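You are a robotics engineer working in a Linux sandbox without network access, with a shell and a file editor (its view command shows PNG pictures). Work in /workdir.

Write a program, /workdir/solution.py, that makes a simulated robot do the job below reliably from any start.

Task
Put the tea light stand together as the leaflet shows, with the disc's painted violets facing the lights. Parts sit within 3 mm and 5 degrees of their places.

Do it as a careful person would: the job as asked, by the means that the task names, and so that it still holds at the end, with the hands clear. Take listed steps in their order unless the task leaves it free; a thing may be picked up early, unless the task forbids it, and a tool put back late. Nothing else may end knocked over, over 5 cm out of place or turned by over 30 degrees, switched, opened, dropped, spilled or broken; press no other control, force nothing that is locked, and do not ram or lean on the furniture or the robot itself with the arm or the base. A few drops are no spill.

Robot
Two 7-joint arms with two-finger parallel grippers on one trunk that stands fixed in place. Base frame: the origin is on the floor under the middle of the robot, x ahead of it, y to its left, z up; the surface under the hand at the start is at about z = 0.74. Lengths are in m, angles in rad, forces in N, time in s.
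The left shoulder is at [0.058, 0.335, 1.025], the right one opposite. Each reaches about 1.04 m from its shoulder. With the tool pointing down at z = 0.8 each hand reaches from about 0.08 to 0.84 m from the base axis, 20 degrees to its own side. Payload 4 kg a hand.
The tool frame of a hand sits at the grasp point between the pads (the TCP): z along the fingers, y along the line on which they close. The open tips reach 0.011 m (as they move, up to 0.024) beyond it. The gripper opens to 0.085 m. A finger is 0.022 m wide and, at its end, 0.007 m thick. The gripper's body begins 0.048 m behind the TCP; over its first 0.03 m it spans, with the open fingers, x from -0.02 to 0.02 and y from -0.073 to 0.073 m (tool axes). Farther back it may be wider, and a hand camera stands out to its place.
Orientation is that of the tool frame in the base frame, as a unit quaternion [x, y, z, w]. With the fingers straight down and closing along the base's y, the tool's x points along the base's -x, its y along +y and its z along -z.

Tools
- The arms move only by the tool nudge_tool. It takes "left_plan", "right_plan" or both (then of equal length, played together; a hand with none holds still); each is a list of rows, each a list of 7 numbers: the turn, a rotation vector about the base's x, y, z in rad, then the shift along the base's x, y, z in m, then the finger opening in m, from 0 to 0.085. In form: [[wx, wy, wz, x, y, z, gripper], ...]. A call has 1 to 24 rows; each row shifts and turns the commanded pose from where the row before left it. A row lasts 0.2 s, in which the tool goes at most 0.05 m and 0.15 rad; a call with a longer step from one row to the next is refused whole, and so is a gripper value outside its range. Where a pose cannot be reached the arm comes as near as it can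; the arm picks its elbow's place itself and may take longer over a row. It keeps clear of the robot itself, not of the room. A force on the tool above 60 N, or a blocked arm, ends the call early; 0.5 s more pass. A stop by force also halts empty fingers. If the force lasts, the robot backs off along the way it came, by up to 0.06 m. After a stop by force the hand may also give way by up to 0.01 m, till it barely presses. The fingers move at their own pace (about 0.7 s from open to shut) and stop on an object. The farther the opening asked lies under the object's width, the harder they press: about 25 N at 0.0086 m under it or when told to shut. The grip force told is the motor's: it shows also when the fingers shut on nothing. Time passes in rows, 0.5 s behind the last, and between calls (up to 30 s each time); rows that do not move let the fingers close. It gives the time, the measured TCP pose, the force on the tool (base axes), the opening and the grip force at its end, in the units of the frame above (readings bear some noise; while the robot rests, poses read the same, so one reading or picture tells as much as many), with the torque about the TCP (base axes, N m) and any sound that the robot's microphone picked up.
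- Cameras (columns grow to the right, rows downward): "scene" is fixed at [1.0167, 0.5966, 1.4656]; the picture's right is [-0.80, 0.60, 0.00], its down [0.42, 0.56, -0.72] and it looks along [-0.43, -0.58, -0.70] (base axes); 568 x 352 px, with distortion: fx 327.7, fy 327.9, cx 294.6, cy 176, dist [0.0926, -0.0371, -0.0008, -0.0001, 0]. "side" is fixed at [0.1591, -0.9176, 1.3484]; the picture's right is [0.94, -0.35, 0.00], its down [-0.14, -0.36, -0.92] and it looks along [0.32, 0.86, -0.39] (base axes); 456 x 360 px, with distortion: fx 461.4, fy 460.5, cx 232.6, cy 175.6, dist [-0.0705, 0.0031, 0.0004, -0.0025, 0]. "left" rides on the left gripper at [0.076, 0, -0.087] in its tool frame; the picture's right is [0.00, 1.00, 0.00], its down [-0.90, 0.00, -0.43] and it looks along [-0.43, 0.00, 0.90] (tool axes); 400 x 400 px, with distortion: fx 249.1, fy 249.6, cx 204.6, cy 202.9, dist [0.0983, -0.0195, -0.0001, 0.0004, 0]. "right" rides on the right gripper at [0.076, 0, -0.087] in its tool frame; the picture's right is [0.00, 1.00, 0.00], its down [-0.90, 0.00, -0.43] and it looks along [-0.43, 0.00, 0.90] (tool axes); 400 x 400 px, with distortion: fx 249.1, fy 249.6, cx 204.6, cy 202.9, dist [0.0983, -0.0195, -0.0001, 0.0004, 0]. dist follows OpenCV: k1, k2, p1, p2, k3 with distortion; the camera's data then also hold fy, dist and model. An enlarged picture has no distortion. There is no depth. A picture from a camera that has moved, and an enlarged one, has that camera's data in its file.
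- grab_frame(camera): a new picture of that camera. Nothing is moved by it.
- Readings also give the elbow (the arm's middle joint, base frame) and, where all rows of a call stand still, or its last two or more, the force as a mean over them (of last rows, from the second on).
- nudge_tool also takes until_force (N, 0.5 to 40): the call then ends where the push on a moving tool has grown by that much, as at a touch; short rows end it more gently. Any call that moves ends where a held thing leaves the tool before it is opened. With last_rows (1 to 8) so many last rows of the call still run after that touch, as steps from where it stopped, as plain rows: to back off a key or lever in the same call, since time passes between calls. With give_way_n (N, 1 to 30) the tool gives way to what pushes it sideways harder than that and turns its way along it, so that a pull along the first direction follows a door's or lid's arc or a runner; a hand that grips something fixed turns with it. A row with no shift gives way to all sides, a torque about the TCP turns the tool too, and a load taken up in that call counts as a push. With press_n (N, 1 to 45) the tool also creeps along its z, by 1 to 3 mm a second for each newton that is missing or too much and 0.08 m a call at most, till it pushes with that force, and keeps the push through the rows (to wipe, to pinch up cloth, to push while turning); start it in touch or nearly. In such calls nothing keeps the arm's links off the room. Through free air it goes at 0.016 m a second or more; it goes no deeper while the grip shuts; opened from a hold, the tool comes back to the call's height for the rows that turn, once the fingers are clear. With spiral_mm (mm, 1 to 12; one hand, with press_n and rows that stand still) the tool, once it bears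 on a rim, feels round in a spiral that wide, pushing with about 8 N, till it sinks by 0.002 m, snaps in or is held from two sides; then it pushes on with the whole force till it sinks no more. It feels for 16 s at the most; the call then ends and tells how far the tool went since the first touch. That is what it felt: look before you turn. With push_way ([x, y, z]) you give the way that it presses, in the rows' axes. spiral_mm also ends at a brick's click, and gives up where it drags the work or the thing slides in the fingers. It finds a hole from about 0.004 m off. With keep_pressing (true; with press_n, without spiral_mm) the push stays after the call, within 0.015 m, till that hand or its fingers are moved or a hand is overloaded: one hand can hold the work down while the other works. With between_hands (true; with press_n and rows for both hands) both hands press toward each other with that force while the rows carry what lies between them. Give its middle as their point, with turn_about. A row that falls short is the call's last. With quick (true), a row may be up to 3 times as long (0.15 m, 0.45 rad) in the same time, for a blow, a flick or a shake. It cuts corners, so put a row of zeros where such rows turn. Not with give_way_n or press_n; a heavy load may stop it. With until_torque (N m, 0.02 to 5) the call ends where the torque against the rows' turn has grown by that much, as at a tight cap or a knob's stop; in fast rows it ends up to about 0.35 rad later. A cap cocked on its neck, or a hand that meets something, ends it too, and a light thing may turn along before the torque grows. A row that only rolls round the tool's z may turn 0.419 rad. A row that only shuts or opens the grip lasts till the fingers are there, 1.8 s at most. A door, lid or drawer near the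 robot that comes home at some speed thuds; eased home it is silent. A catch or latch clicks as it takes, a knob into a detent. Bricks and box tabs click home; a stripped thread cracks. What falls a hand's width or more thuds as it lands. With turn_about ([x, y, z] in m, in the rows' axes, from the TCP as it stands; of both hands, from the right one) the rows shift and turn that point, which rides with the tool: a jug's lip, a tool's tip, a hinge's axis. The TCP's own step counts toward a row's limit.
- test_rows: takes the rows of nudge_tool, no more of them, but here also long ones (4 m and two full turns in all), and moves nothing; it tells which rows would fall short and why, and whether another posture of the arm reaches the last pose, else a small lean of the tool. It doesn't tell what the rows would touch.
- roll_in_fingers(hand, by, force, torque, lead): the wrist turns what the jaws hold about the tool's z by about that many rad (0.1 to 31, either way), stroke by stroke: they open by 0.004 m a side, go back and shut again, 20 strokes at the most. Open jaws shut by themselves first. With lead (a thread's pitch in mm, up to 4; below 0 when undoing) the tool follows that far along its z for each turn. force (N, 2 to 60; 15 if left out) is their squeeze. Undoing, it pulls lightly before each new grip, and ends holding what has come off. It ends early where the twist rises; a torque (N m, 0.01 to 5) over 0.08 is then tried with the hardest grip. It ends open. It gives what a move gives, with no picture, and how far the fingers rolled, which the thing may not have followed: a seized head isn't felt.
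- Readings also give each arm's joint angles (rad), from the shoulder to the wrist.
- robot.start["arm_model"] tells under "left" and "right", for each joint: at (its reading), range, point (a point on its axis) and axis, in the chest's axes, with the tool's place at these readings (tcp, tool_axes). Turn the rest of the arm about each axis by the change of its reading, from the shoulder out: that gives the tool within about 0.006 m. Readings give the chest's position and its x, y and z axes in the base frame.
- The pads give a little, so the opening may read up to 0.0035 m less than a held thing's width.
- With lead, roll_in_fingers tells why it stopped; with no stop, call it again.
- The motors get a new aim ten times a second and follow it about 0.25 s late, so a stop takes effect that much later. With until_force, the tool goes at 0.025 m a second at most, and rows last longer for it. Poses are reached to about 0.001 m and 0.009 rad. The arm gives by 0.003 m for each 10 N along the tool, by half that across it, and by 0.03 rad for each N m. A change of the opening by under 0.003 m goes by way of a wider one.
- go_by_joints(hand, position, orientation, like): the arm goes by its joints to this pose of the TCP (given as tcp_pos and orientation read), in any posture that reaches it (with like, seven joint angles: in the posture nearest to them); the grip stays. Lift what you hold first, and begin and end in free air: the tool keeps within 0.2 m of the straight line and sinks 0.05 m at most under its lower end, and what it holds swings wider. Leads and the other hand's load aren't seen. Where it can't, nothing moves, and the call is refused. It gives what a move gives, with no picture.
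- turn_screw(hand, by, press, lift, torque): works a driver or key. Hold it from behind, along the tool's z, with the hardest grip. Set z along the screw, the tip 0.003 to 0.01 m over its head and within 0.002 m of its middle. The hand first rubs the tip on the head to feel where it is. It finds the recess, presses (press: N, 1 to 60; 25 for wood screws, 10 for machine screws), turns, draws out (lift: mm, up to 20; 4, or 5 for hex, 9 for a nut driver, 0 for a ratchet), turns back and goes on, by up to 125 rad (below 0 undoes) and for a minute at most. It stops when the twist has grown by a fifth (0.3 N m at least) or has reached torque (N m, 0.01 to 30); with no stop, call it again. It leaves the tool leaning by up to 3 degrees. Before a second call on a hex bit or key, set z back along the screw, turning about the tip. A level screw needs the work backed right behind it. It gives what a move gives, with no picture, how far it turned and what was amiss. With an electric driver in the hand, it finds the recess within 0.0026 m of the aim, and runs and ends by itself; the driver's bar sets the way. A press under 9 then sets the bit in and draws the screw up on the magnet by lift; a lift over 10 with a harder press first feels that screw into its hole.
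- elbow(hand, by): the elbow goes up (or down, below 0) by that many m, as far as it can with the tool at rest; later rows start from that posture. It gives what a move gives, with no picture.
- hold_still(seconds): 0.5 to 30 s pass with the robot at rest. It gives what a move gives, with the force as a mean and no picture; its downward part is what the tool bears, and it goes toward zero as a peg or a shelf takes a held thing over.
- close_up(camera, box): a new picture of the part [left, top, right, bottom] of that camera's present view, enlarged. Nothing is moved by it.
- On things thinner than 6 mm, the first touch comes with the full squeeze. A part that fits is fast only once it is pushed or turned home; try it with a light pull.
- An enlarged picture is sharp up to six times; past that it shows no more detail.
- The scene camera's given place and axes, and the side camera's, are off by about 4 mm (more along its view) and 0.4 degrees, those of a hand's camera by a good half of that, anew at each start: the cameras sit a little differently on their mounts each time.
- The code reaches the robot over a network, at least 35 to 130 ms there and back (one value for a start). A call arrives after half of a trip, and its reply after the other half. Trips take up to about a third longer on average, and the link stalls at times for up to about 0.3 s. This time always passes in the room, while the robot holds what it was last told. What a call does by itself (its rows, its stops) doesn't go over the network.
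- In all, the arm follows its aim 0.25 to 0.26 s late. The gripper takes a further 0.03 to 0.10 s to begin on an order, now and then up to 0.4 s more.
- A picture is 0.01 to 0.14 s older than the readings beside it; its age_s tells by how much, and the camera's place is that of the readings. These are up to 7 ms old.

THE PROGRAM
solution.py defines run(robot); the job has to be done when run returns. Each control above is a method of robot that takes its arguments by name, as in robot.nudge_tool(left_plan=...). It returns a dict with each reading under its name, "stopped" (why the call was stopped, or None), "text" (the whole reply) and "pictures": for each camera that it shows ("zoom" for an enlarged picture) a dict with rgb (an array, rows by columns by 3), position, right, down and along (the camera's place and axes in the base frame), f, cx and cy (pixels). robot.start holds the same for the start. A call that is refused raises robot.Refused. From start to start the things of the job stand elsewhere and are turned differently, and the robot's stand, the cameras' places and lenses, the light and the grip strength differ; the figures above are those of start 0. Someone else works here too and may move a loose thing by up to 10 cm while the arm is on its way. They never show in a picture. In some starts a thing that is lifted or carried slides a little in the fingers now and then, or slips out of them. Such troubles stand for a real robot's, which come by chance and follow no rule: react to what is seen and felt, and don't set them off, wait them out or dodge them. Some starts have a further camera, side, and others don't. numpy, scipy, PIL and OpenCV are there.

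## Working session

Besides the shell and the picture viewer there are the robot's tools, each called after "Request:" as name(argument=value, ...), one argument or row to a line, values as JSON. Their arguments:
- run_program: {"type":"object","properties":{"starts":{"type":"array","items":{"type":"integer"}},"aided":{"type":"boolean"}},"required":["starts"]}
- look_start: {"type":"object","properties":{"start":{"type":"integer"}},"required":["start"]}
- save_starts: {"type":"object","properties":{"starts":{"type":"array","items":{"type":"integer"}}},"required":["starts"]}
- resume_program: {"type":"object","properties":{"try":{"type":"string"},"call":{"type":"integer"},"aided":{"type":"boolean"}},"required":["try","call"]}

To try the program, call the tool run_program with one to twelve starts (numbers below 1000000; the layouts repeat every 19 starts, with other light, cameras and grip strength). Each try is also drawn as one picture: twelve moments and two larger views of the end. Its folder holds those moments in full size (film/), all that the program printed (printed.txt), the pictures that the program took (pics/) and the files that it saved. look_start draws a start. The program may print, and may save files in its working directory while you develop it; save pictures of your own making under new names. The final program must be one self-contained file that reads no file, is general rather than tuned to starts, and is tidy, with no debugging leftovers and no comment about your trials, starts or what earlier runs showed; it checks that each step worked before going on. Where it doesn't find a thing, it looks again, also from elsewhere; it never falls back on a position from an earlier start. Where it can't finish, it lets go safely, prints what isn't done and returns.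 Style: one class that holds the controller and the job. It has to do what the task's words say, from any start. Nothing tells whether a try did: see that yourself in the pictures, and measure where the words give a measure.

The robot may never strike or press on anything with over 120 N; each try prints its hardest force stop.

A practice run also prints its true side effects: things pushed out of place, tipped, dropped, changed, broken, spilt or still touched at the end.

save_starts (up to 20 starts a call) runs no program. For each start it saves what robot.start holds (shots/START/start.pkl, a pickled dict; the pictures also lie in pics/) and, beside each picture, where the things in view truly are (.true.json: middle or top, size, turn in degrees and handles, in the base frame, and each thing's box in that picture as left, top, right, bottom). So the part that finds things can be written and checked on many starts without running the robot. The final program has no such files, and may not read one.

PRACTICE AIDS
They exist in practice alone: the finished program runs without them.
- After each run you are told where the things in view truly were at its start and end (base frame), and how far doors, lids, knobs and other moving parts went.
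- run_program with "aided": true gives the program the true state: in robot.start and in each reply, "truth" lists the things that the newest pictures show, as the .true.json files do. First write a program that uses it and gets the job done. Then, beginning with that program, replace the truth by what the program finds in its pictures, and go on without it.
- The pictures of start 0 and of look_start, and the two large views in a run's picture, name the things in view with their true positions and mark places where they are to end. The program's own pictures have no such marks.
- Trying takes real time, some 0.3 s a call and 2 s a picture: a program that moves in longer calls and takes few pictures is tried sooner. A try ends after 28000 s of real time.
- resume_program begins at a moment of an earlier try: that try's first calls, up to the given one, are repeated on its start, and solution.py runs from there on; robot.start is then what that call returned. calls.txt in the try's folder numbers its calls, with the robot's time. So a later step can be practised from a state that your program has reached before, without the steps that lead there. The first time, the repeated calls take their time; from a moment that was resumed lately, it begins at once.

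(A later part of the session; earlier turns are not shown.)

View /workdir/dev/m0.png

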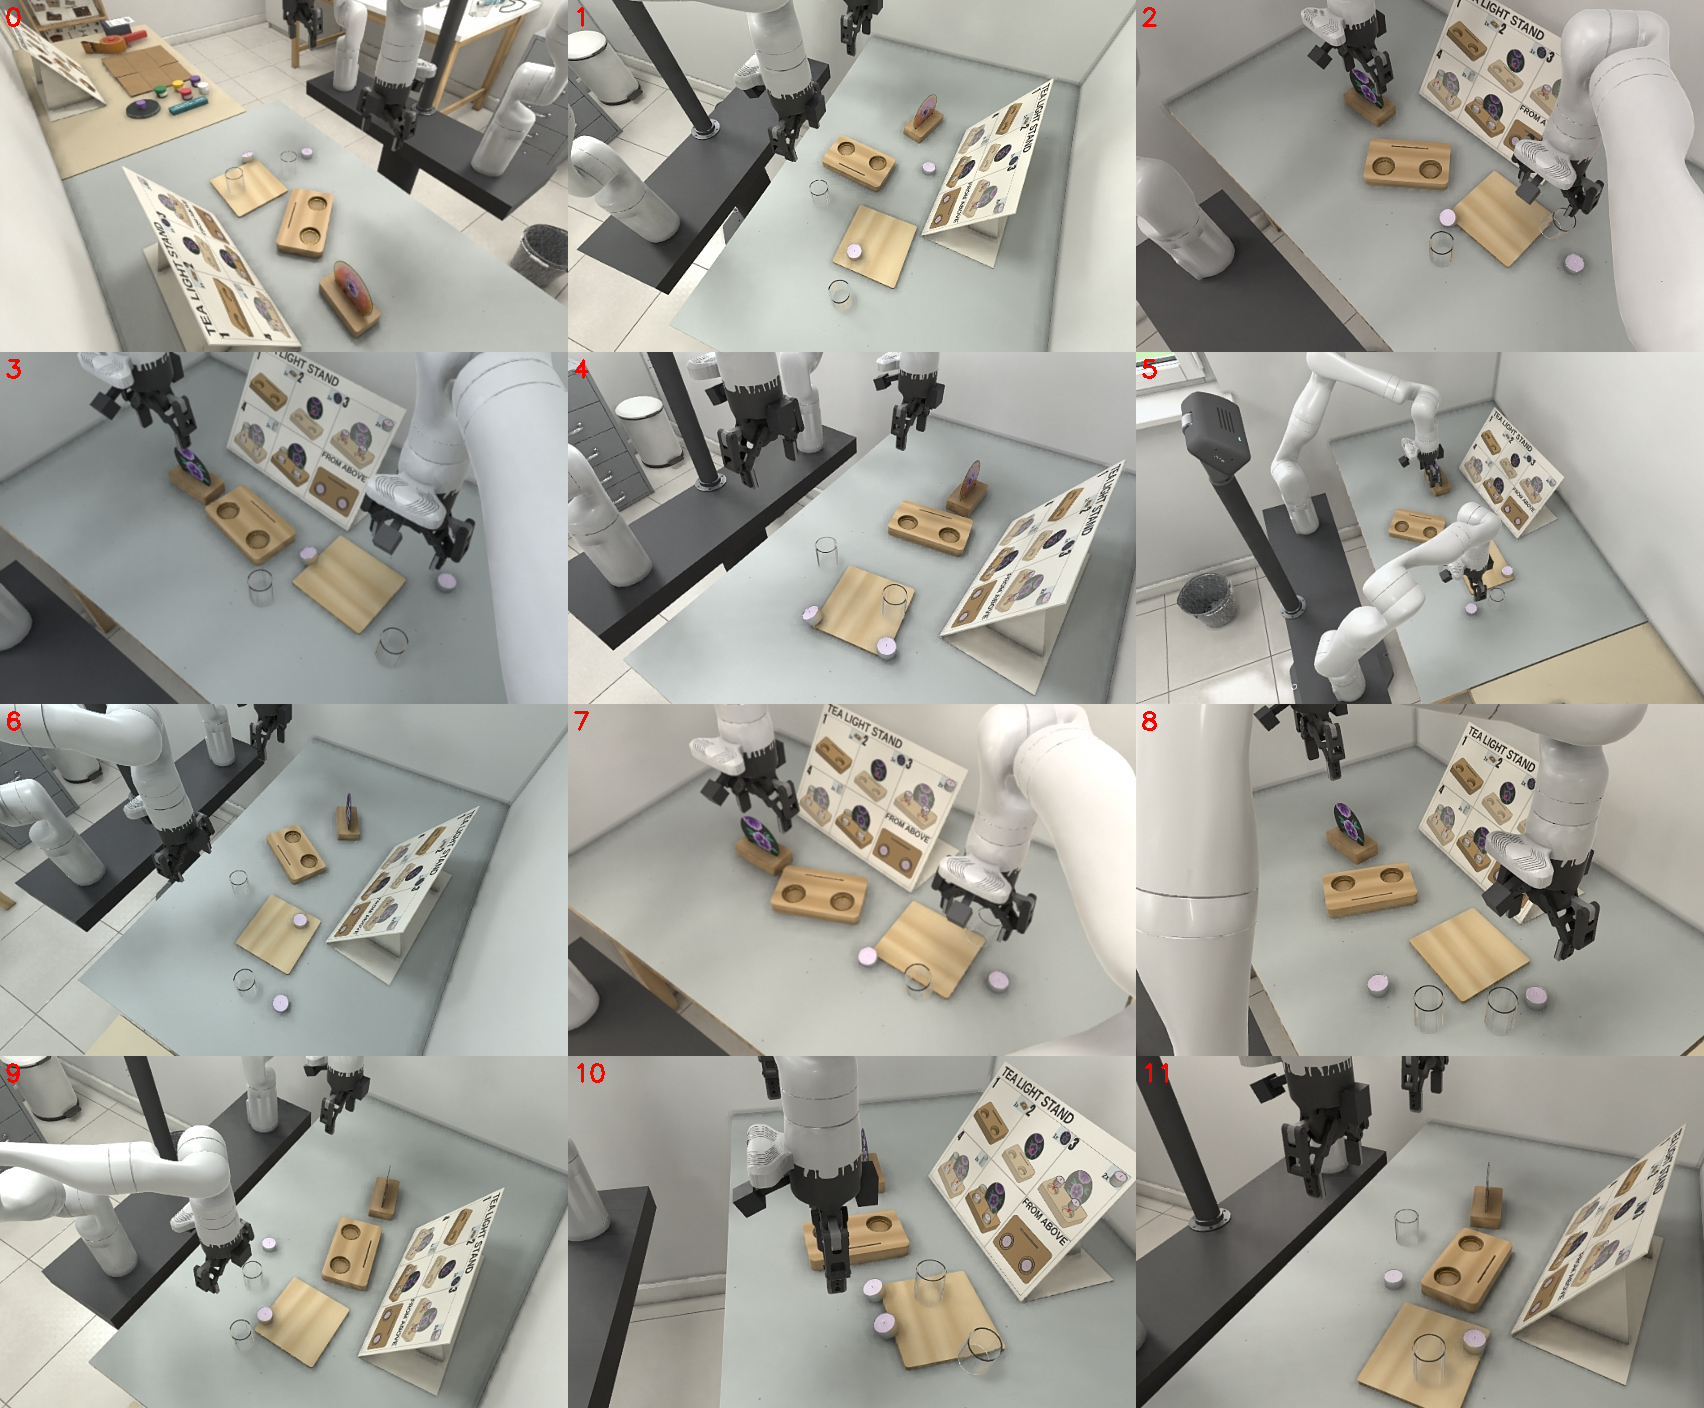

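View /workdir/dev/m1.png

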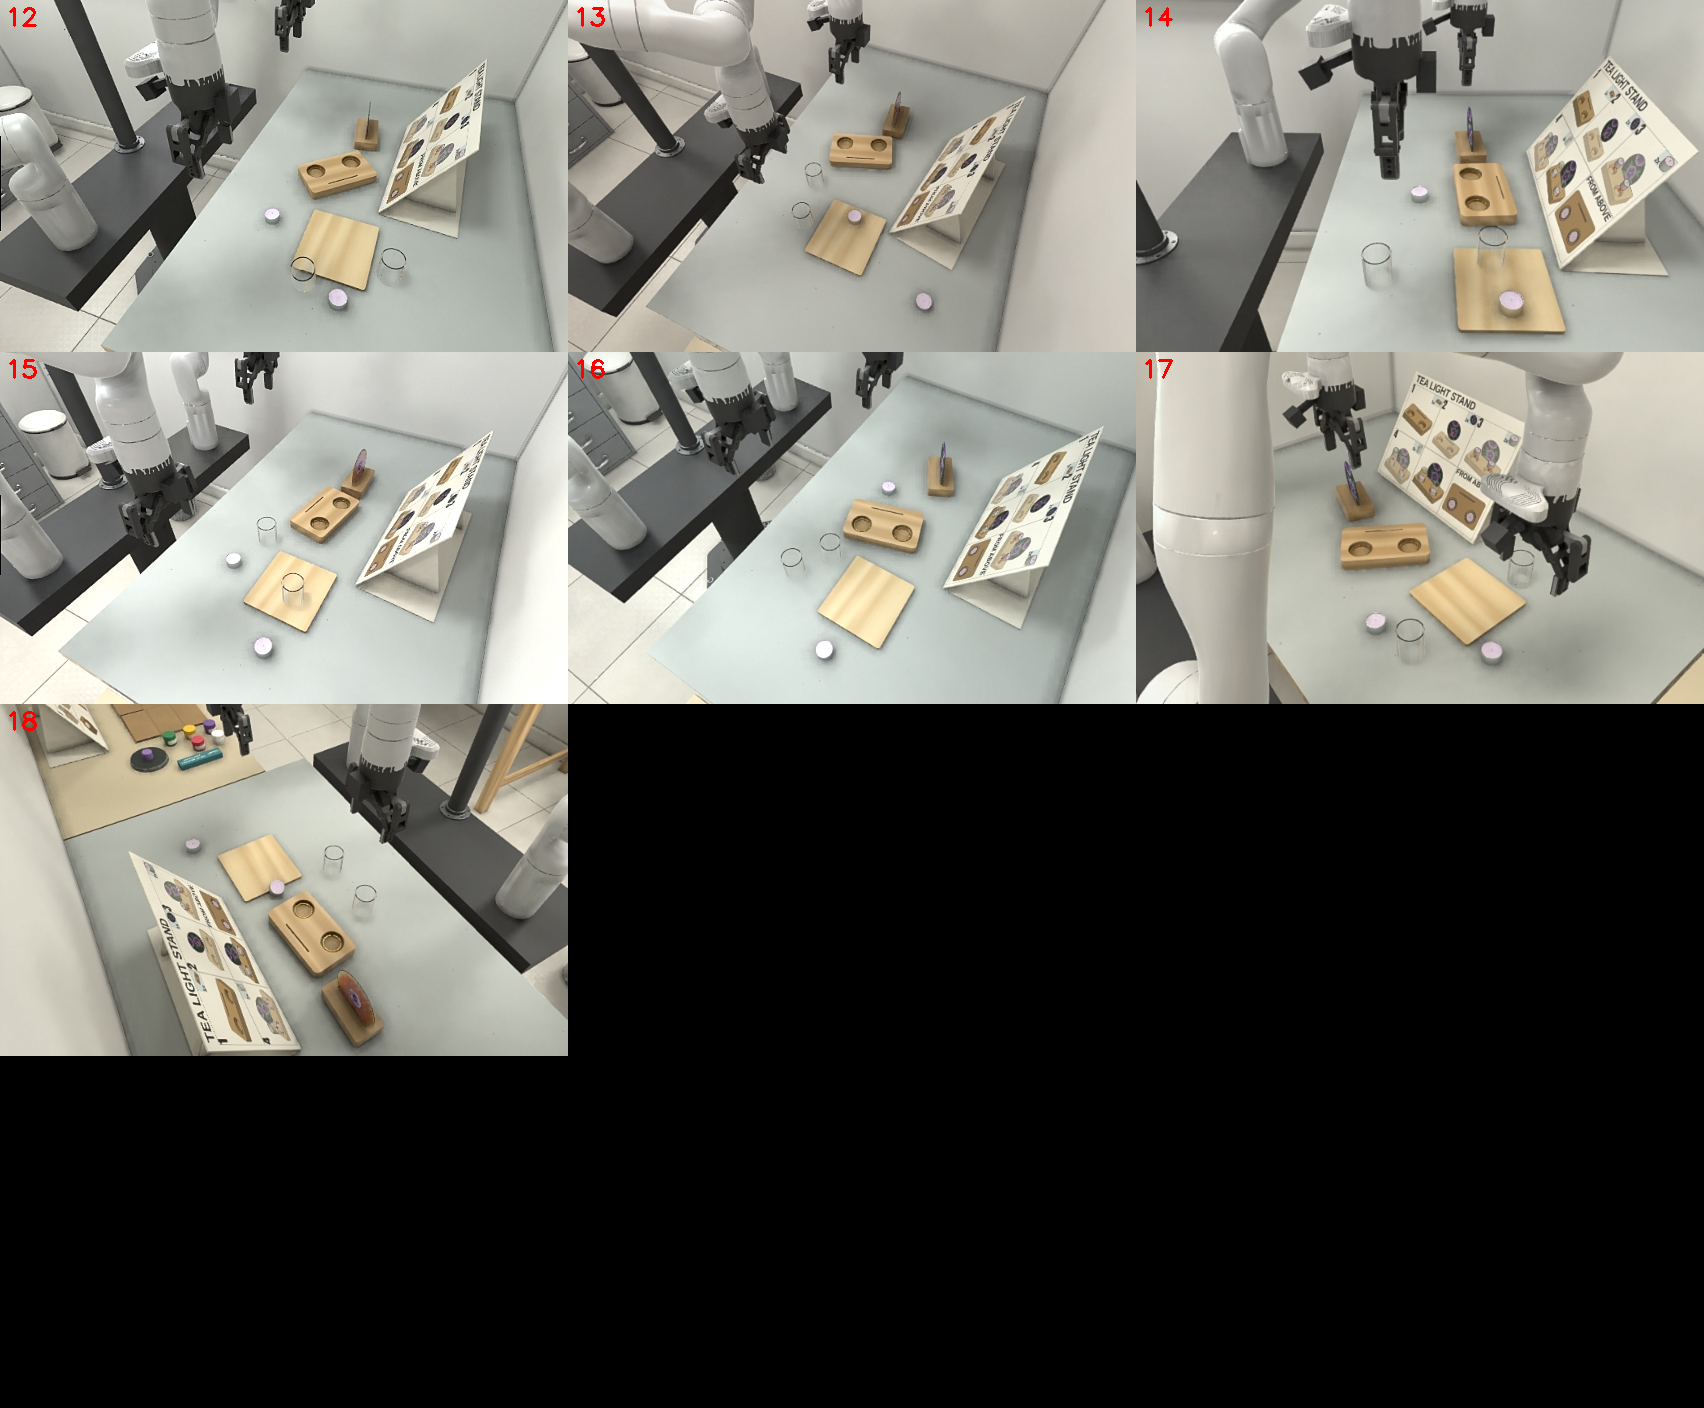

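```bash
cd /workdir; cat > dev/truth.py <<'E'
import json,glob
def truth(s):
    out={}
    for f in sorted(glob.glob(f'/workdir/shots/{s}/pics/*.true.json')):
        for t in json.load(open(f))['things']:
            out[(t['name'],tuple(t['centre']))]=t
    return sorted(out.values(),key=lambda t:t['name'])
if __name__=='__main__':
    for s in range(19):
        print(s)
        for t in truth(s):
            print('   ',t['name'],t['centre'],t['size'],t['yaw'],t['tilt'],t['foot_top_z'],{k:v for k,v in t.items() if k not in('name','centre','size','yaw','tilt','foot_top_z','box')})
E
python3 dev/truth.py
```

```text
0
    finished violet disc [0.721, 0.396, 0.81] [0.12, 0.12, 0.001] -94.0 93 [0.75, 0.87] {}
    glass chimney [0.749, -0.057, 0.781] [0.052, 0.052, 0.065] -106.0 0 [0.749, 0.814] {}
    glass chimney [0.574, -0.031, 0.772] [0.052, 0.052, 0.065] -33.0 0 [0.74, 0.805] {}
    tea light [0.48, -0.057, 0.751] [0.038, 0.038, 0.022] 51.0 0 [0.74, 0.762] {}
    tea light [0.65, -0.155, 0.756] [0.038, 0.038, 0.022] 93.0 17 [0.739, 0.772] {}
    tea light board [0.713, -0.05, 0.744] [0.18, 0.17, 0.009] -90.0 0 [0.74, 0.749] {}
    tea light stand [0.66, 0.167, 0.755] [0.2, 0.12, 0.03] -140.0 0 [0.74, 0.77] {}
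    violet disc holder [0.724, 0.396, 0.756] [0.13, 0.07, 0.032] -94.0 0 [0.74, 0.772] {}
1
    finished violet disc [0.596, 0.298, 0.81] [0.12, 0.12, 0.001] -108.0 93 [0.75, 0.87] {}
    glass chimney [0.415, -0.085, 0.772] [0.052, 0.052, 0.065] 74.0 0 [0.74, 0.805] {}
    glass chimney [0.588, -0.31, 0.772] [0.052, 0.052, 0.065] -149.0 0 [0.74, 0.805] {}
    tea light [0.573, -0.199, 0.76] [0.038, 0.038, 0.022] -139.0 0 [0.749, 0.771] {}
    tea light [0.668, 0.136, 0.751] [0.038, 0.038, 0.022] -102.0 0 [0.74, 0.762] {}
    tea light board [0.613, -0.15, 0.744] [0.18, 0.17, 0.009] -90.0 0 [0.74, 0.749] {}
    tea light stand [0.465, 0.069, 0.755] [0.2, 0.12, 0.03] 174.0 0 [0.74, 0.77] {}
    violet disc holder [0.599, 0.298, 0.756] [0.13, 0.07, 0.032] -108.0 0 [0.74, 0.772] {}
2
    finished violet disc [0.571, 0.412, 0.81] [0.12, 0.12, 0.001] -87.0 93 [0.75, 0.87] {}
    glass chimney [0.618, -0.155, 0.778] [0.052, 0.052, 0.065] -75.0 16 [0.738, 0.818] {}
    glass chimney [0.402, -0.018, 0.772] [0.052, 0.052, 0.065] -35.0 0 [0.74, 0.805] {}
    tea light [0.472, 0.026, 0.758] [0.038, 0.038, 0.022] 19.0 30 [0.737, 0.78] {}
    tea light [0.579, -0.232, 0.751] [0.038, 0.038, 0.022] 36.0 0 [0.74, 0.762] {}
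    tea light board [0.563, -0.05, 0.744] [0.18, 0.17, 0.009] -90.0 0 [0.74, 0.749] {}
    tea light leaflet [0.794, 0.144, 0.873] [0.42, 0.193, 0.265] -90.0 0 [0.74, 1.005] {}
    tea light stand [0.512, 0.199, 0.755] [0.2, 0.12, 0.03] -50.0 0 [0.74, 0.77] {}
    violet disc holder [0.574, 0.412, 0.756] [0.13, 0.07, 0.032] -87.0 0 [0.74, 0.772] {}
3
    finished violet disc [0.561, 0.314, 0.81] [0.12, 0.12, 0.001] -91.0 93 [0.75, 0.87] {}
    glass chimney [0.421, -0.019, 0.772] [0.052, 0.052, 0.065] 10.0 0 [0.74, 0.805] {}
    glass chimney [0.476, -0.296, 0.772] [0.052, 0.052, 0.065] 171.0 0 [0.74, 0.805] {}
    tea light [0.557, -0.043, 0.756] [0.038, 0.038, 0.022] 120.0 20 [0.737, 0.775] {}
    tea light [0.684, -0.31, 0.751] [0.038, 0.038, 0.022] -177.0 0 [0.74, 0.762] {}
    tea light board [0.563, -0.146, 0.744] [0.18, 0.17, 0.009] -94.0 0 [0.74, 0.749] {}
    tea light leaflet [0.787, 0.135, 0.873] [0.42, 0.193, 0.265] -95.0 0 [0.74, 1.005] {}
    tea light stand [0.545, 0.122, 0.755] [0.2, 0.12, 0.03] -100.0 0 [0.74, 0.77] {}
    violet disc holder [0.564, 0.314, 0.756] [0.13, 0.07, 0.032] -91.0 0 [0.74, 0.772] {}
4
    finished violet disc [0.621, 0.36, 0.81] [0.12, 0.12, 0.001] -92.0 93 [0.75, 0.87] {}
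    glass chimney [0.641, -0.085, 0.781] [0.052, 0.052, 0.065] -118.0 0 [0.749, 0.814] {}
    glass chimney [0.432, -0.049, 0.772] [0.052, 0.052, 0.065] 92.0 0 [0.74, 0.805] {}
    tea light [0.675, -0.17, 0.76] [0.038, 0.038, 0.022] 151.0 0 [0.749, 0.771] {}
    tea light [0.506, -0.195, 0.758] [0.038, 0.038, 0.022] 140.0 30 [0.735, 0.781] {}
    tea light board [0.584, -0.108, 0.744] [0.18, 0.17, 0.009] -81.0 0 [0.74, 0.749] {}
    tea light leaflet [0.851, 0.128, 0.873] [0.42, 0.193, 0.265] -92.0 0 [0.74, 1.005] {}
    tea light stand [0.592, 0.188, 0.755] [0.2, 0.12, 0.03] 9.0 0 [0.74, 0.77] {}
    violet disc holder [0.623, 0.359, 0.756] [0.13, 0.07, 0.032] -92.0 0 [0.74, 0.772] {}
5
    finished violet disc [0.604, 0.35, 0.81] [0.12, 0.12, 0.001] -89.0 93 [0.75, 0.87] {}
    glass chimney [0.488, -0.045, 0.772] [0.052, 0.052, 0.065] 76.0 0 [0.74, 0.805] {}
    glass chimney [0.598, -0.233, 0.772] [0.052, 0.052, 0.065] 74.0 0 [0.74, 0.805] {}
    tea light [0.508, -0.23, 0.751] [0.038, 0.038, 0.022] -116.0 0 [0.74, 0.762] {}
    tea light [0.684, -0.144, 0.76] [0.038, 0.038, 0.022] 26.0 0 [0.749, 0.771] {}
    tea light board [0.617, -0.085, 0.744] [0.18, 0.17, 0.009] -89.0 0 [0.74, 0.749] {}
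    tea light leaflet [0.849, 0.202, 0.873] [0.42, 0.193, 0.265] -81.0 0 [0.74, 1.005] {}
    tea light stand [0.452, 0.158, 0.755] [0.2, 0.12, 0.03] -35.0 0 [0.74, 0.77] {}
    violet disc holder [0.606, 0.35, 0.756] [0.13, 0.07, 0.032] -89.0 0 [0.74, 0.772] {}
6
    finished violet disc [0.644, 0.26, 0.81] [0.12, 0.12, 0.001] -59.0 93 [0.75, 0.87] {}
    glass chimney [0.487, -0.139, 0.772] [0.052, 0.052, 0.065] 49.0 0 [0.74, 0.805] {}
    glass chimney [0.675, -0.368, 0.772] [0.052, 0.052, 0.065] -75.0 0 [0.74, 0.805] {}
    tea light [0.699, -0.148, 0.76] [0.038, 0.038, 0.022] 150.0 0 [0.749, 0.771] {}
    tea light [0.77, -0.359, 0.751] [0.038, 0.038, 0.022] 176.0 0 [0.74, 0.762] {}
    tea light board [0.663, -0.2, 0.744] [0.18, 0.17, 0.009] -90.0 0 [0.74, 0.749] {}
    tea light stand [0.561, 0.056, 0.755] [0.2, 0.12, 0.03] 148.0 0 [0.74, 0.77] {}
    violet disc holder [0.646, 0.261, 0.756] [0.13, 0.07, 0.032] -59.0 0 [0.74, 0.772] {}
7
    finished violet disc [0.555, 0.315, 0.81] [0.12, 0.12, 0.001] -90.0 93 [0.75, 0.87] {}
    glass chimney [0.649, -0.227, 0.779] [0.052, 0.052, 0.065] 165.0 17 [0.738, 0.819] {}
    glass chimney [0.46, -0.183, 0.778] [0.052, 0.052, 0.065] -168.0 15 [0.739, 0.817] {}
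    tea light [0.461, -0.066, 0.755] [0.038, 0.038, 0.022] -150.0 16 [0.738, 0.773] {}
    tea light [0.566, -0.302, 0.751] [0.038, 0.038, 0.022] 121.0 0 [0.74, 0.762] {}
    tea light board [0.563, -0.15, 0.744] [0.18, 0.17, 0.009] -90.0 0 [0.74, 0.749] {}
    tea light leaflet [0.791, 0.152, 0.873] [0.42, 0.193, 0.265] -98.0 0 [0.74, 1.005] {}
    tea light stand [0.535, 0.119, 0.755] [0.2, 0.12, 0.03] -66.0 0 [0.74, 0.77] {}
    violet disc holder [0.558, 0.315, 0.756] [0.13, 0.07, 0.032] -90.0 0 [0.74, 0.772] {}
8
    brush box [0.52, -0.673, 0.75] [0.15, 0.036, 0.02] 1.0 0 [0.74, 0.76] {}
    finished violet disc [0.532, 0.294, 0.81] [0.12, 0.12, 0.001] -81.0 93 [0.75, 0.87] {}
    glass chimney [0.511, -0.303, 0.772] [0.052, 0.052, 0.065] 179.0 0 [0.74, 0.805] {}
    glass chimney [0.411, -0.23, 0.772] [0.052, 0.052, 0.065] 67.0 0 [0.74, 0.805] {}
    tea light [0.37, -0.125, 0.751] [0.038, 0.038, 0.022] 161.0 0 [0.74, 0.762] {}
    tea light [0.592, -0.309, 0.751] [0.038, 0.038, 0.022] 8.0 0 [0.74, 0.762] {}
    tea light board [0.563, -0.15, 0.744] [0.18, 0.17, 0.009] -90.0 0 [0.74, 0.749] {}
    tea light leaflet [0.805, 0.052, 0.873] [0.42, 0.193, 0.265] -92.0 0 [0.74, 1.005] {}
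    tea light stand [0.485, 0.115, 0.755] [0.2, 0.12, 0.03] 160.0 0 [0.74, 0.77] {}
    violet disc holder [0.534, 0.295, 0.756] [0.13, 0.07, 0.032] -81.0 0 [0.74, 0.772] {}
9
    finished violet disc [0.55, 0.253, 0.81] [0.12, 0.12, 0.001] -72.0 93 [0.75, 0.87] {}
    glass chimney [0.471, -0.324, 0.772] [0.052, 0.052, 0.065] -118.0 0 [0.74, 0.805] {}
    glass chimney [0.395, -0.179, 0.772] [0.052, 0.052, 0.065] -99.0 0 [0.74, 0.805] {}
    tea light [0.483, -0.248, 0.76] [0.038, 0.038, 0.022] 106.0 0 [0.749, 0.771] {}
    tea light [0.365, -0.066, 0.751] [0.038, 0.038, 0.022] -34.0 0 [0.74, 0.762] {}
    tea light board [0.563, -0.2, 0.744] [0.18, 0.17, 0.009] -90.0 0 [0.74, 0.749] {}
    tea light stand [0.57, 0.037, 0.755] [0.2, 0.12, 0.03] -75.0 0 [0.74, 0.77] {}
    violet disc holder [0.552, 0.254, 0.756] [0.13, 0.07, 0.032] -72.0 0 [0.74, 0.772] {}
10
    finished violet disc [0.672, 0.401, 0.81] [0.12, 0.12, 0.001] -92.0 93 [0.75, 0.87] {}
    glass chimney [0.711, 0.001, 0.781] [0.052, 0.052, 0.065] 20.0 0 [0.749, 0.814] {}
    glass chimney [0.745, -0.148, 0.779] [0.052, 0.052, 0.065] -158.0 16 [0.738, 0.819] {}
    tea light [0.617, 0.024, 0.757] [0.038, 0.038, 0.022] -97.0 21 [0.738, 0.775] {}
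    tea light [0.62, -0.058, 0.757] [0.038, 0.038, 0.022] 145.0 21 [0.737, 0.777] {}
    tea light board [0.715, -0.044, 0.744] [0.18, 0.17, 0.009] -88.0 0 [0.74, 0.749] {}
    tea light stand [0.606, 0.17, 0.755] [0.2, 0.12, 0.03] -178.0 0 [0.74, 0.77] {}
    violet disc holder [0.674, 0.401, 0.756] [0.13, 0.07, 0.032] -92.0 0 [0.74, 0.772] {}
11
    finished violet disc [0.527, 0.288, 0.81] [0.12, 0.12, 0.001] -76.0 93 [0.75, 0.87] {}
    glass chimney [0.397, 0.12, 0.772] [0.052, 0.052, 0.065] 10.0 0 [0.74, 0.805] {}
    glass chimney [0.581, -0.182, 0.781] [0.052, 0.052, 0.065] 103.0 0 [0.749, 0.814] {}
    tea light [0.631, -0.104, 0.76] [0.038, 0.038, 0.022] -42.0 0 [0.749, 0.771] {}
    tea light [0.432, -0.017, 0.751] [0.038, 0.038, 0.022] 166.0 0 [0.74, 0.762] {}
    tea light board [0.563, -0.15, 0.744] [0.18, 0.17, 0.009] -90.0 0 [0.74, 0.749] {}
    tea light leaflet [0.8, 0.145, 0.873] [0.42, 0.193, 0.265] -96.0 0 [0.74, 1.005] {}
    tea light stand [0.559, 0.071, 0.755] [0.2, 0.12, 0.03] -95.0 0 [0.74, 0.77] {}
    violet disc holder [0.529, 0.289, 0.756] [0.13, 0.07, 0.032] -76.0 0 [0.74, 0.772] {}
12
    finished violet disc [0.636, 0.3, 0.81] [0.12, 0.12, 0.001] -81.0 93 [0.75, 0.87] {}
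    glass chimney [0.618, -0.266, 0.777] [0.052, 0.052, 0.065] -11.0 11 [0.739, 0.815] {}
    glass chimney [0.789, -0.179, 0.772] [0.052, 0.052, 0.065] 129.0 0 [0.74, 0.805] {}
    tea light [0.699, -0.281, 0.751] [0.038, 0.038, 0.022] -72.0 0 [0.74, 0.762] {}
    tea light [0.484, -0.122, 0.751] [0.038, 0.038, 0.022] 169.0 0 [0.74, 0.762] {}
    tea light board [0.663, -0.15, 0.744] [0.18, 0.17, 0.009] -90.0 0 [0.74, 0.749] {}
    tea light stand [0.597, 0.084, 0.755] [0.2, 0.12, 0.03] -139.0 0 [0.74, 0.77] {}
    violet disc holder [0.638, 0.301, 0.756] [0.13, 0.07, 0.032] -81.0 0 [0.74, 0.772] {}
13
    finished violet disc [0.58, 0.413, 0.81] [0.12, 0.12, 0.001] -82.0 93 [0.75, 0.87] {}
    glass chimney [0.442, 0.076, 0.772] [0.052, 0.052, 0.065] 73.0 0 [0.74, 0.805] {}
    glass chimney [0.48, -0.06, 0.772] [0.052, 0.052, 0.065] 15.0 0 [0.74, 0.805] {}
    tea light [0.865, -0.135, 0.751] [0.038, 0.038, 0.022] 161.0 0 [0.74, 0.762] {}
    tea light [0.613, 0.003, 0.76] [0.038, 0.038, 0.022] -179.0 0 [0.749, 0.771] {}
    tea light board [0.613, -0.05, 0.744] [0.18, 0.17, 0.009] -90.0 0 [0.74, 0.749] {}
    tea light leaflet [0.843, 0.198, 0.873] [0.42, 0.193, 0.265] -98.0 0 [0.74, 1.005] {}
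    tea light stand [0.527, 0.238, 0.755] [0.2, 0.12, 0.03] -160.0 0 [0.74, 0.77] {}
    violet disc holder [0.582, 0.414, 0.756] [0.13, 0.07, 0.032] -82.0 0 [0.74, 0.772] {}
14
    finished violet disc [0.585, 0.362, 0.81] [0.12, 0.12, 0.001] -87.0 93 [0.75, 0.87] {}
    glass chimney [0.595, -0.044, 0.781] [0.052, 0.052, 0.065] -101.0 0 [0.749, 0.814] {}
    glass chimney [0.388, -0.079, 0.772] [0.052, 0.052, 0.065] 82.0 0 [0.74, 0.805] {}
    tea light [0.457, 0.159, 0.751] [0.038, 0.038, 0.022] 23.0 0 [0.74, 0.762] {}
    tea light [0.616, -0.149, 0.76] [0.038, 0.038, 0.022] -111.0 0 [0.749, 0.771] {}
    tea light board [0.613, -0.1, 0.744] [0.18, 0.17, 0.009] -90.0 0 [0.74, 0.749] {}
    tea light leaflet [0.827, 0.148, 0.873] [0.42, 0.193, 0.265] -92.0 0 [0.74, 1.005] {}
    tea light stand [0.601, 0.164, 0.755] [0.2, 0.12, 0.03] -87.0 0 [0.74, 0.77] {}
    violet disc holder [0.587, 0.362, 0.756] [0.13, 0.07, 0.032] -87.0 0 [0.74, 0.772] {}
15
    finished violet disc [0.655, 0.365, 0.81] [0.12, 0.12, 0.001] -90.0 93 [0.75, 0.87] {}
    glass chimney [0.681, -0.126, 0.781] [0.052, 0.052, 0.065] 150.0 0 [0.749, 0.814] {}
    glass chimney [0.523, 0.016, 0.772] [0.052, 0.052, 0.065] 64.0 0 [0.74, 0.805] {}
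    tea light [0.684, -0.265, 0.751] [0.038, 0.038, 0.022] -134.0 0 [0.74, 0.762] {}
    tea light [0.489, -0.099, 0.751] [0.038, 0.038, 0.022] -75.0 0 [0.74, 0.762] {}
    tea light board [0.663, -0.1, 0.744] [0.18, 0.17, 0.009] -90.0 0 [0.74, 0.749] {}
    tea light stand [0.627, 0.177, 0.755] [0.2, 0.12, 0.03] 79.0 0 [0.74, 0.77] {}
    violet disc holder [0.658, 0.365, 0.756] [0.13, 0.07, 0.032] -90.0 0 [0.74, 0.772] {}
16
    finished violet disc [0.677, 0.29, 0.81] [0.12, 0.12, 0.001] -63.0 93 [0.75, 0.87] {}
    glass chimney [0.554, -0.096, 0.772] [0.052, 0.052, 0.065] 153.0 0 [0.74, 0.805] {}
    glass chimney [0.499, -0.182, 0.772] [0.052, 0.052, 0.065] 116.0 0 [0.74, 0.805] {}
    tea light [0.57, 0.174, 0.751] [0.038, 0.038, 0.022] -9.0 0 [0.74, 0.762] {}
    tea light [0.684, -0.31, 0.751] [0.038, 0.038, 0.022] 79.0 0 [0.74, 0.762] {}
    tea light board [0.699, -0.155, 0.744] [0.18, 0.17, 0.009] -90.0 0 [0.74, 0.749] {}
    tea light stand [0.626, 0.049, 0.755] [0.2, 0.12, 0.03] 16.0 0 [0.74, 0.77] {}
    violet disc holder [0.679, 0.291, 0.756] [0.13, 0.07, 0.032] -63.0 0 [0.74, 0.772] {}
17
    brush box [0.52, -0.723, 0.75] [0.15, 0.036, 0.02] 1.0 0 [0.74, 0.76] {}
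    finished violet disc [0.564, 0.238, 0.81] [0.12, 0.12, 0.001] -107.0 93 [0.75, 0.87] {}
    glass chimney [0.391, -0.231, 0.772] [0.052, 0.052, 0.065] -135.0 0 [0.74, 0.805] {}
    glass chimney [0.69, -0.23, 0.772] [0.052, 0.052, 0.065] 158.0 0 [0.74, 0.805] {}
    tea light [0.499, -0.333, 0.751] [0.038, 0.038, 0.022] -128.0 0 [0.74, 0.762] {}
    tea light [0.375, -0.141, 0.751] [0.038, 0.038, 0.022] 148.0 0 [0.74, 0.762] {}
    tea light board [0.563, -0.2, 0.744] [0.18, 0.17, 0.009] -90.0 0 [0.74, 0.749] {}
    tea light leaflet [0.795, 0.124, 0.873] [0.42, 0.193, 0.265] -92.0 0 [0.74, 1.005] {}
    tea light stand [0.522, 0.037, 0.755] [0.2, 0.12, 0.03] -33.0 0 [0.74, 0.77] {}
    violet disc holder [0.566, 0.237, 0.756] [0.13, 0.07, 0.032] -107.0 0 [0.74, 0.772] {}
18
    finished violet disc [0.573, 0.352, 0.81] [0.12, 0.12, 0.001] -90.0 93 [0.75, 0.87] {}
    glass chimney [0.397, 0.151, 0.772] [0.052, 0.052, 0.065] 125.0 0 [0.74, 0.805] {}
    glass chimney [0.391, 0.003, 0.772] [0.052, 0.052, 0.065] -92.0 0 [0.74, 0.805] {}
    tea light [0.56, -0.004, 0.758] [0.038, 0.038, 0.022] -34.0 29 [0.735, 0.781] {}
    tea light [0.691, -0.255, 0.751] [0.038, 0.038, 0.022] -59.0 0 [0.74, 0.762] {}
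    tea light board [0.563, -0.1, 0.744] [0.18, 0.17, 0.009] -90.0 0 [0.74, 0.749] {}
    tea light leaflet [0.796, 0.154, 0.873] [0.42, 0.193, 0.265] -91.0 0 [0.74, 1.005] {}
    tea light stand [0.552, 0.152, 0.755] [0.2, 0.12, 0.03] -84.0 0 [0.74, 0.77] {}
    violet disc holder [0.575, 0.352, 0.756] [0.13, 0.07, 0.032] -90.0 0 [0.74, 0.772] {}
```

```bash
cd /workdir; cat > solution.py <<'E'
import numpy as np, cv2, pickle
def run(robot):
    s=robot.start
    print([m for m in dir(robot) if not m.startswith('_')])
    r=robot.close_up(camera='scene',box=[220,0,410,190])
    print(r['text']); print({k:v for k,v in r['pictures']['zoom'].items() if k!='rgb'}, r['pictures']['zoom']['rgb'].shape, r.keys())
    r=robot.close_up(camera='scene',box=[195,150,310,230])
    print(r['pictures']['zoom']['rgb'].shape)
    r=robot.close_up(camera='scene',box=[150,100,240,190])
    r=robot.close_up(camera='scene',box=[280,190,450,310])
    print(r['pictures']['zoom']['rgb'].shape)
    # left hand: look at the leaflet
    r=robot.nudge_tool(left_plan=[[0,-0.1,0,0.025,0,0,0.085]]*6)
    print(r['text']); print(r.keys(), r['pictures'].keys())
    r=robot.close_up(camera='left',box=[40,40,360,360])
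    print(r['text'])
    r=robot.close_up(camera='left',box=[60,60,210,210])
    r=robot.close_up(camera='left',box=[190,60,340,210])
    r=robot.close_up(camera='left',box=[60,190,210,340])
    r=robot.close_up(camera='left',box=[190,190,340,340])
    r=robot.grab_frame(camera='left')
    print(r['text'], r.keys())
    print(r.get('truth'))
E
```

```text
(no output)
```

Request:
run_program(
  starts=[7],
  aided=true,
)

```text
start 7: the program ran to its end; ended at 2 s after 11 calls; force stops 0; side effects: none; picture: runs/002_start7/film.png
truly, at the start (base frame, m): tea light stand middle [0.535, 0.119, 0.755], turned -66.0 degrees; finished violet disc middle [0.555, 0.315, 0.81], turned -90.0 degrees; tea light middle [0.461, -0.066, 0.755], turned -150.0 degrees; glass chimney middle [0.649, -0.227, 0.779], turned 165.0 degrees; tea light middle [0.566, -0.302, 0.751], turned 121.0 degrees; glass chimney middle [0.46, -0.183, 0.778], turned -168.0 degrees; tea light board middle [0.563, -0.15, 0.744], turned -90.0 degrees; violet disc holder middle [0.558, 0.315, 0.756], turned -90.0 degrees; tea light leaflet middle [0.791, 0.152, 0.873], turned -98.0 degrees
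truly, at the end (base frame, m): tea light stand middle [0.535, 0.119, 0.755], turned -66.0 degrees; finished violet disc middle [0.555, 0.315, 0.81], turned -90.0 degrees; tea light middle [0.461, -0.066, 0.755], turned -150.0 degrees; glass chimney middle [0.649, -0.227, 0.779], turned 165.0 degrees; tea light middle [0.566, -0.302, 0.751], turned 121.0 degrees; glass chimney middle [0.46, -0.183, 0.778], turned -168.0 degrees; tea light board middle [0.563, -0.15, 0.744], turned -90.0 degrees; tea light leaflet middle [0.791, 0.152, 0.873], turned -98.0 degrees; violet disc holder middle [0.558, 0.315, 0.756], turned -90.0 degrees
0.0852
left_gripper_force: 0.0
left_joint angles: [0.051, 0.337, -0.593, 1.689, 0.742, 0.775, 2.131]
left_elbow: [0.1925, 0.3325, 1.4185]
right_tcp_pos: [0.4856, -0.2444, 0.9988]
right_orientation: [0.0, 1.0, 0.0, 0.001]
right_wrist_force: [1.5, 0.0, 0.8]
right_ft_torque: [0.02, 0.05, 0.0]
right_width: 0.0851
right_gripper_force: 0.0
right_joint angles: [-0.435, 0.515, -0.979, 1.576, 0.442, 1.286, 2.531]
right_elbow: [0.2397, -0.4223, 1.3948]
left joints allow a turn about the tool's z of: [1.047, -6.283]
chest position: [0.0001, 0.0002, 1.0249]
chest axes: [[1.0, 0.0, 0.0], [0.0, 1.0, 0.0], [0.0, 0.0, 1.0]]
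dict_keys(['stopped', 'text', 'clock', 'left_tcp_pos', 'left_orientation', 'left_wrist_force', 'left_ft_torque', 'left_width', 'left_gripper_force', 'left_joint angles', 'left_elbow', 'right_tcp_pos', 'right_orientation', 'right_wrist_force', 'right_ft_torque', 'right_width', 'right_gripper_force', 'right_joint angles', 'right_elbow', "left joints allow a turn about the tool's z of", 'chest position', 'chest axes', 'truth', 'pictures']) dict_keys([])
1.29 times; it has an f, cx and cy of its own
taken dict_keys(['stopped', 'text', 'taken', 'truth', 'pictures'])
[{'name': 'tea light stand', 'centre': [0.535, 0.119, 0.755], 'size': [0.2, 0.12, 0.03], 'yaw': -66.0, 'tilt': 0, 'foot_top_z': [0.74, 0.77]}, {'name': 'finished violet disc', 'centre': [0.555, 0.315, 0.81], 'size': [0.12, 0.12, 0.001], 'yaw': -90.0, 'tilt': 93, 'foot_top_z': [0.75, 0.87]}, {'name': 'tea light', 'centre': [0.461, -0.066, 0.755], 'size': [0.038, 0.038, 0.022], 'yaw': -150.0, 'tilt': 16, 'foot_top_z': [0.738, 0.773]}, {'name': 'glass chimney', 'centre': [0.649, -0.227, 0.779], 'size': [0.052, 0.052, 0.065], 'yaw': 165.0, 'tilt': 17, 'foot_top_z': [0.738, 0.819]}, {'name': 'tea light', 'centre': [0.566, -0.302, 0.751], 'size': [0.038, 0.038, 0.022], 'yaw': 121.0, 'tilt': 0, 'foot_top_z': [0.74, 0.762]}, {'name': 'glass chimney', 'centre': [0.46, -0.183, 0.778], 'size': [0.052, 0.052, 0.065], 'yaw': -168.0, 'tilt': 15, 'foot_top_z': [0.739, 0.817]}, {'name': 'tea light board', 'centre': [0.563, -0.15, 0.744], 'size': [0.18, 0.17, 0.009], 'yaw': -90.0, 'tilt': 0, 'foot_top_z': [0.74, 0.749]}, {'name': 'tea light leaflet', 'centre': [0.791, 0.152, 0.873], 'size': [0.42, 0.193, 0.265], 'yaw': -98.0, 'tilt': 0, 'foot_top_z': [0.74, 1.005]}, {'name': 'violet disc holder', 'centre': [0.558, 0.315, 0.756], 'size':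 [0.13, 0.07, 0.032], 'yaw': -90.0, 'tilt': 0, 'foot_top_z': [0.74, 0.772]}]
```

```bash
cd /workdir; ls -R runs | head -60; head -c 2500 runs/002_start7/printed.txt; cat runs/002_start7/calls.txt
```

```text
runs:
002_start7

runs/002_start7:
calls.txt
film
film.png
pics
printed.txt
solution.py

runs/002_start7/film:
00_0s.png
01_0s.png
02_0s.png
03_0s.png
04_0s.png
05_0s.png
06_2s.png
07_2s.png
08_2s.png
09_2s.png
10_2s.png
11_2s.png

runs/002_start7/pics:
000_left.json
000_left.png
000_right.json
000_right.png
000_scene.json
000_scene.png
000_side.json
000_side.png
001_zoom.json
001_zoom.png
002_zoom.json
002_zoom.png
003_zoom.json
003_zoom.png
004_zoom.json
004_zoom.png
006_zoom.json
006_zoom.png
007_zoom.json
007_zoom.png
008_zoom.json
008_zoom.png
009_zoom.json
009_zoom.png
010_zoom.json
010_zoom.png
011_left.json
011_left.png
['Refused', 'start']
1.87 times; it has an f, cx and cy of its own
{'position': array([ 0.0377, -0.3536,  1.5701]), 'right': array([ 0.5781, -0.816 ,  0.    ]), 'down': array([-0.6118, -0.4335, -0.6616]), 'along': array([ 0.5399,  0.3825, -0.7498]), 'f': 877.4, 'cx': 246.2, 'cy': 324.8, 'age_s': 0.021} (351, 568, 3) dict_keys(['stopped', 'text', '1.87 times; it has an f, cx and cy of its own', 'truth', 'pictures'])
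(351, 568, 3)
(351, 568, 3)
clock: 1.9
left_tcp_pos: [0.5883, 0.1386, 1.0469]
left_orientation: [0.0, 0.956, 0.0, 0.292]
left_wrist_force: [-0.3, -0.3, -1.1]
left_ft_torque: [0.01, 0.06, 0.03]
left_width: 0.0852
left_gripper_force: 0.0
left_joint angles: [0.051, 0.337, -0.593, 1.689, 0.742, 0.775, 2.131]
left_elbow: [0.1925, 0.3325, 1.4185]
right_tcp_pos: [0.4856, -0.2444, 0.9988]
right_orientation: [0.0, 1.0, 0.0, 0.001]
right_wrist_force: [1.5, 0.0, 0.8]
right_ft_torque: [0.02, 0.05, 0.0]
right_width: 0.0851
right_gripper_force: 0.0
right_joint angles: [-0.435, 0.515, -0.979, 1.576, 0.442, 1.286, 2.531]
right_elbow: [0.2397, -0.4223, 1.3948]
left joints allow a turn about the tool's z of: [1.047, -6.283]
chest position: [0.0001, 0.0002, 1.0249]
chest axes: [[1.0, 0.0, 0.0], [0.0, 1.0, 0.0], [0.0, 0.0, 1.0]]
dict_keys(['stopped', 'text', 'clock', 'left_tcp_pos', 'left_orientation', 'left_wrist_force', 'left_ft_torque', 'left_width', 'left_gripper_force', 'left_joint angles', 'left_elbow', 'right_tcp_pos', 'right_orientation', 'right_wrist_force', 'right_ft_torque', 'right_width', 'right_gripper_force', 'right_joint angles', 'right_elbow', "left joints allow a turn about the tool's z of", 'chest position', 'chest axes', 'truth', 'pictures']) dict_keys([])
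1.29 times; it has an f, cx and cy of its own
taken dict_keys(['stopped', 'text', 'taken', 'truth', 'pictures'])
[{'name': 'tea light stand', 'centre': [0.535, 0.119, 0.755], 'size': [0.2, 0.12, 0.03], 'yaw': -66.0, 'tilt': 0, 'foot_top_z': [0.74, 0.77]}, {'name': 'finished violet disc', 'centre': [0.555, 0.315, 0.81], 'size': [0.12, 0.12, 0.001], 'yaw': -90.0, 'tilt': 93, 'foot_top_z': [0.75, 0.87]}, {'name': 'tea light', 'centre': [0.461, -0.066, 0.755], 'size': [0.038, 0.038, 0.022], 'yaw': -150.0, 'tilt': 16, 'foot_top_z': [0.738, 0.773]}, {'name': 'glass chimney', 'centre': [0.649, -0.227, 0.779], 'size': [0.052, 0.052, 0.065], 'yaw': 165.0, 'tilt': 17, 'foot_top_z': [0.738, 0.819]}, {'name': 'tea light', 'centre': [0.566, -0.302, 0.751], 'size': [0.038, 0.038, 0.022], 'yaw': 121.0, 'tilt'1 0.0 s close_up
2 0.1 s close_up
3 0.1 s close_up
4 0.2 s close_up
5 1.9 s nudge_tool
6 2.0 s close_up
7 2.1 s close_up
8 2.1 s close_up
9 2.2 s close_up
10 2.2 s close_up
11 2.3 s grab_frame
```

View /workdir/runs/002_start7/film.png

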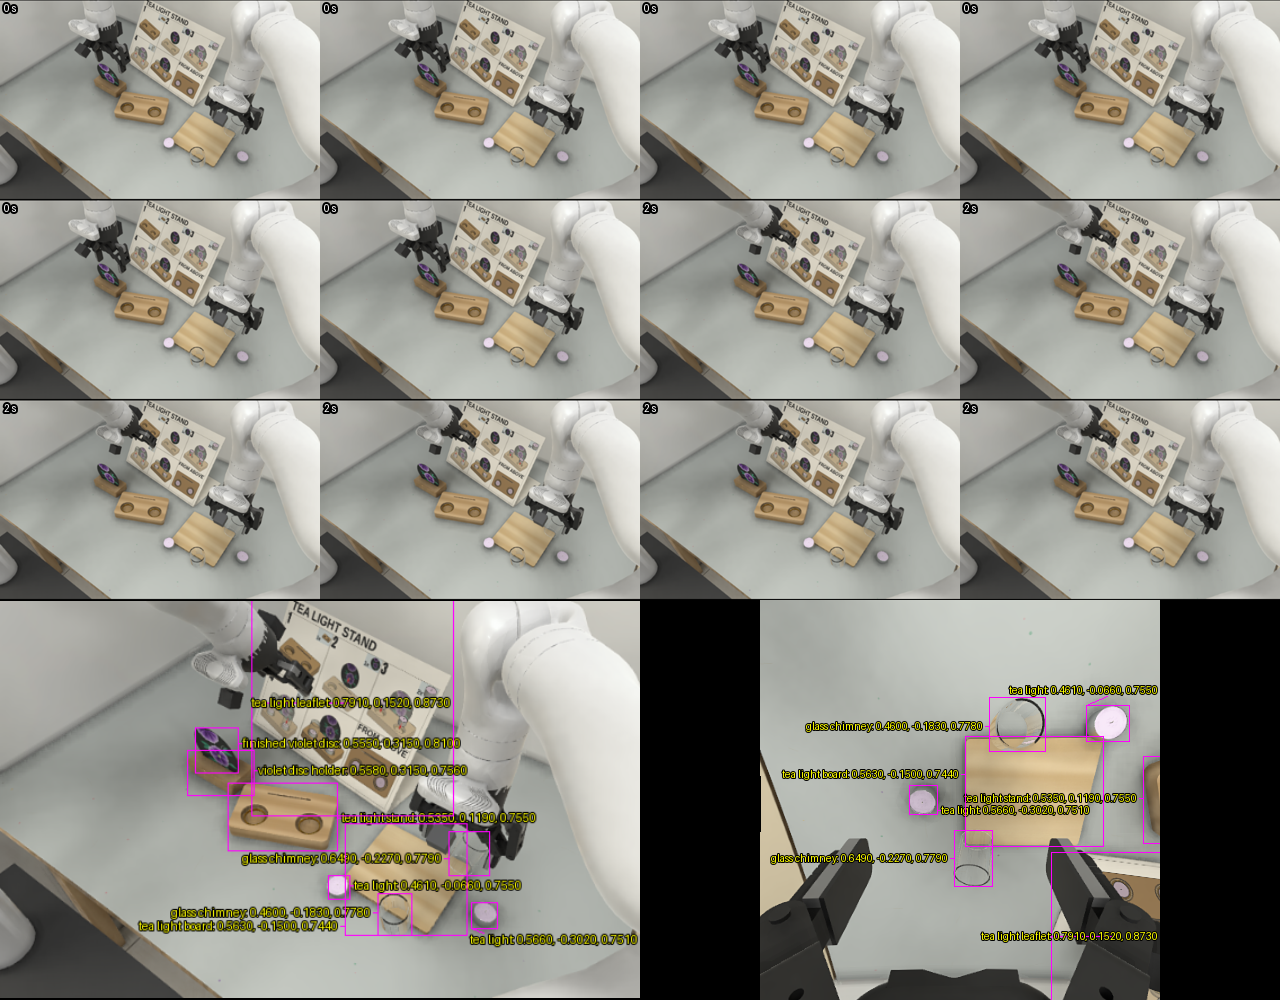

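```bash
cd /workdir; cat > dev/grid.py <<'E'
import sys,cv2,numpy as np
def grid(ims,cols,size=None,labels=None):
    if size is None: size=(max(i.shape[1] for i in ims),max(i.shape[0] for i in ims))
    out=[]
    for k,i in enumerate(ims):
        s=min(size[0]/i.shape[1],size[1]/i.shape[0])
        j=cv2.resize(i,None,fx=s,fy=s,interpolation=cv2.INTER_CUBIC if s>1 else cv2.INTER_AREA) if s!=1 else i
        c=np.zeros((size[1],size[0],3),np.uint8); j=j[:size[1],:size[0]]; c[:j.shape[0],:j.shape[1]]=j
        if labels: cv2.putText(c,str(labels[k]),(3,14),0,0.45,(0,0,255),1)
        out.append(c)
    while len(out)%cols: out.append(out[0]*0)
    return np.vstack([np.hstack(out[r:r+cols]) for r in range(0,len(out),cols)])
if __name__=='__main__':
    o,cols,sz=sys.argv[1],int(sys.argv[2]),sys.argv[3]
    fs=sys.argv[4:]
    cv2.imwrite(o,grid([cv2.imread(f) for f in fs],cols,None if sz=='0' else tuple(map(int,sz.split('x'))),[f.split('/')[-1][:-4] for f in fs]))
E
P=runs/002_start7/pics; python3 dev/grid.py dev/a.png 2 852x527 $P/00[1-4]_zoom.png;  python3 - <<'E'
import cv2,sys
sys.path.insert(0,'dev')
from grid import grid
P='runs/002_start7/pics/'
cv2.imwrite('dev/b.png',grid([cv2.imread(P+n+'.png')[::-1,::-1].copy() for n in ['011_left','010_zoom','009_zoom','006_zoom','008_zoom','007_zoom']],3,(560,560)))
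E
```

```text
(no output)
```

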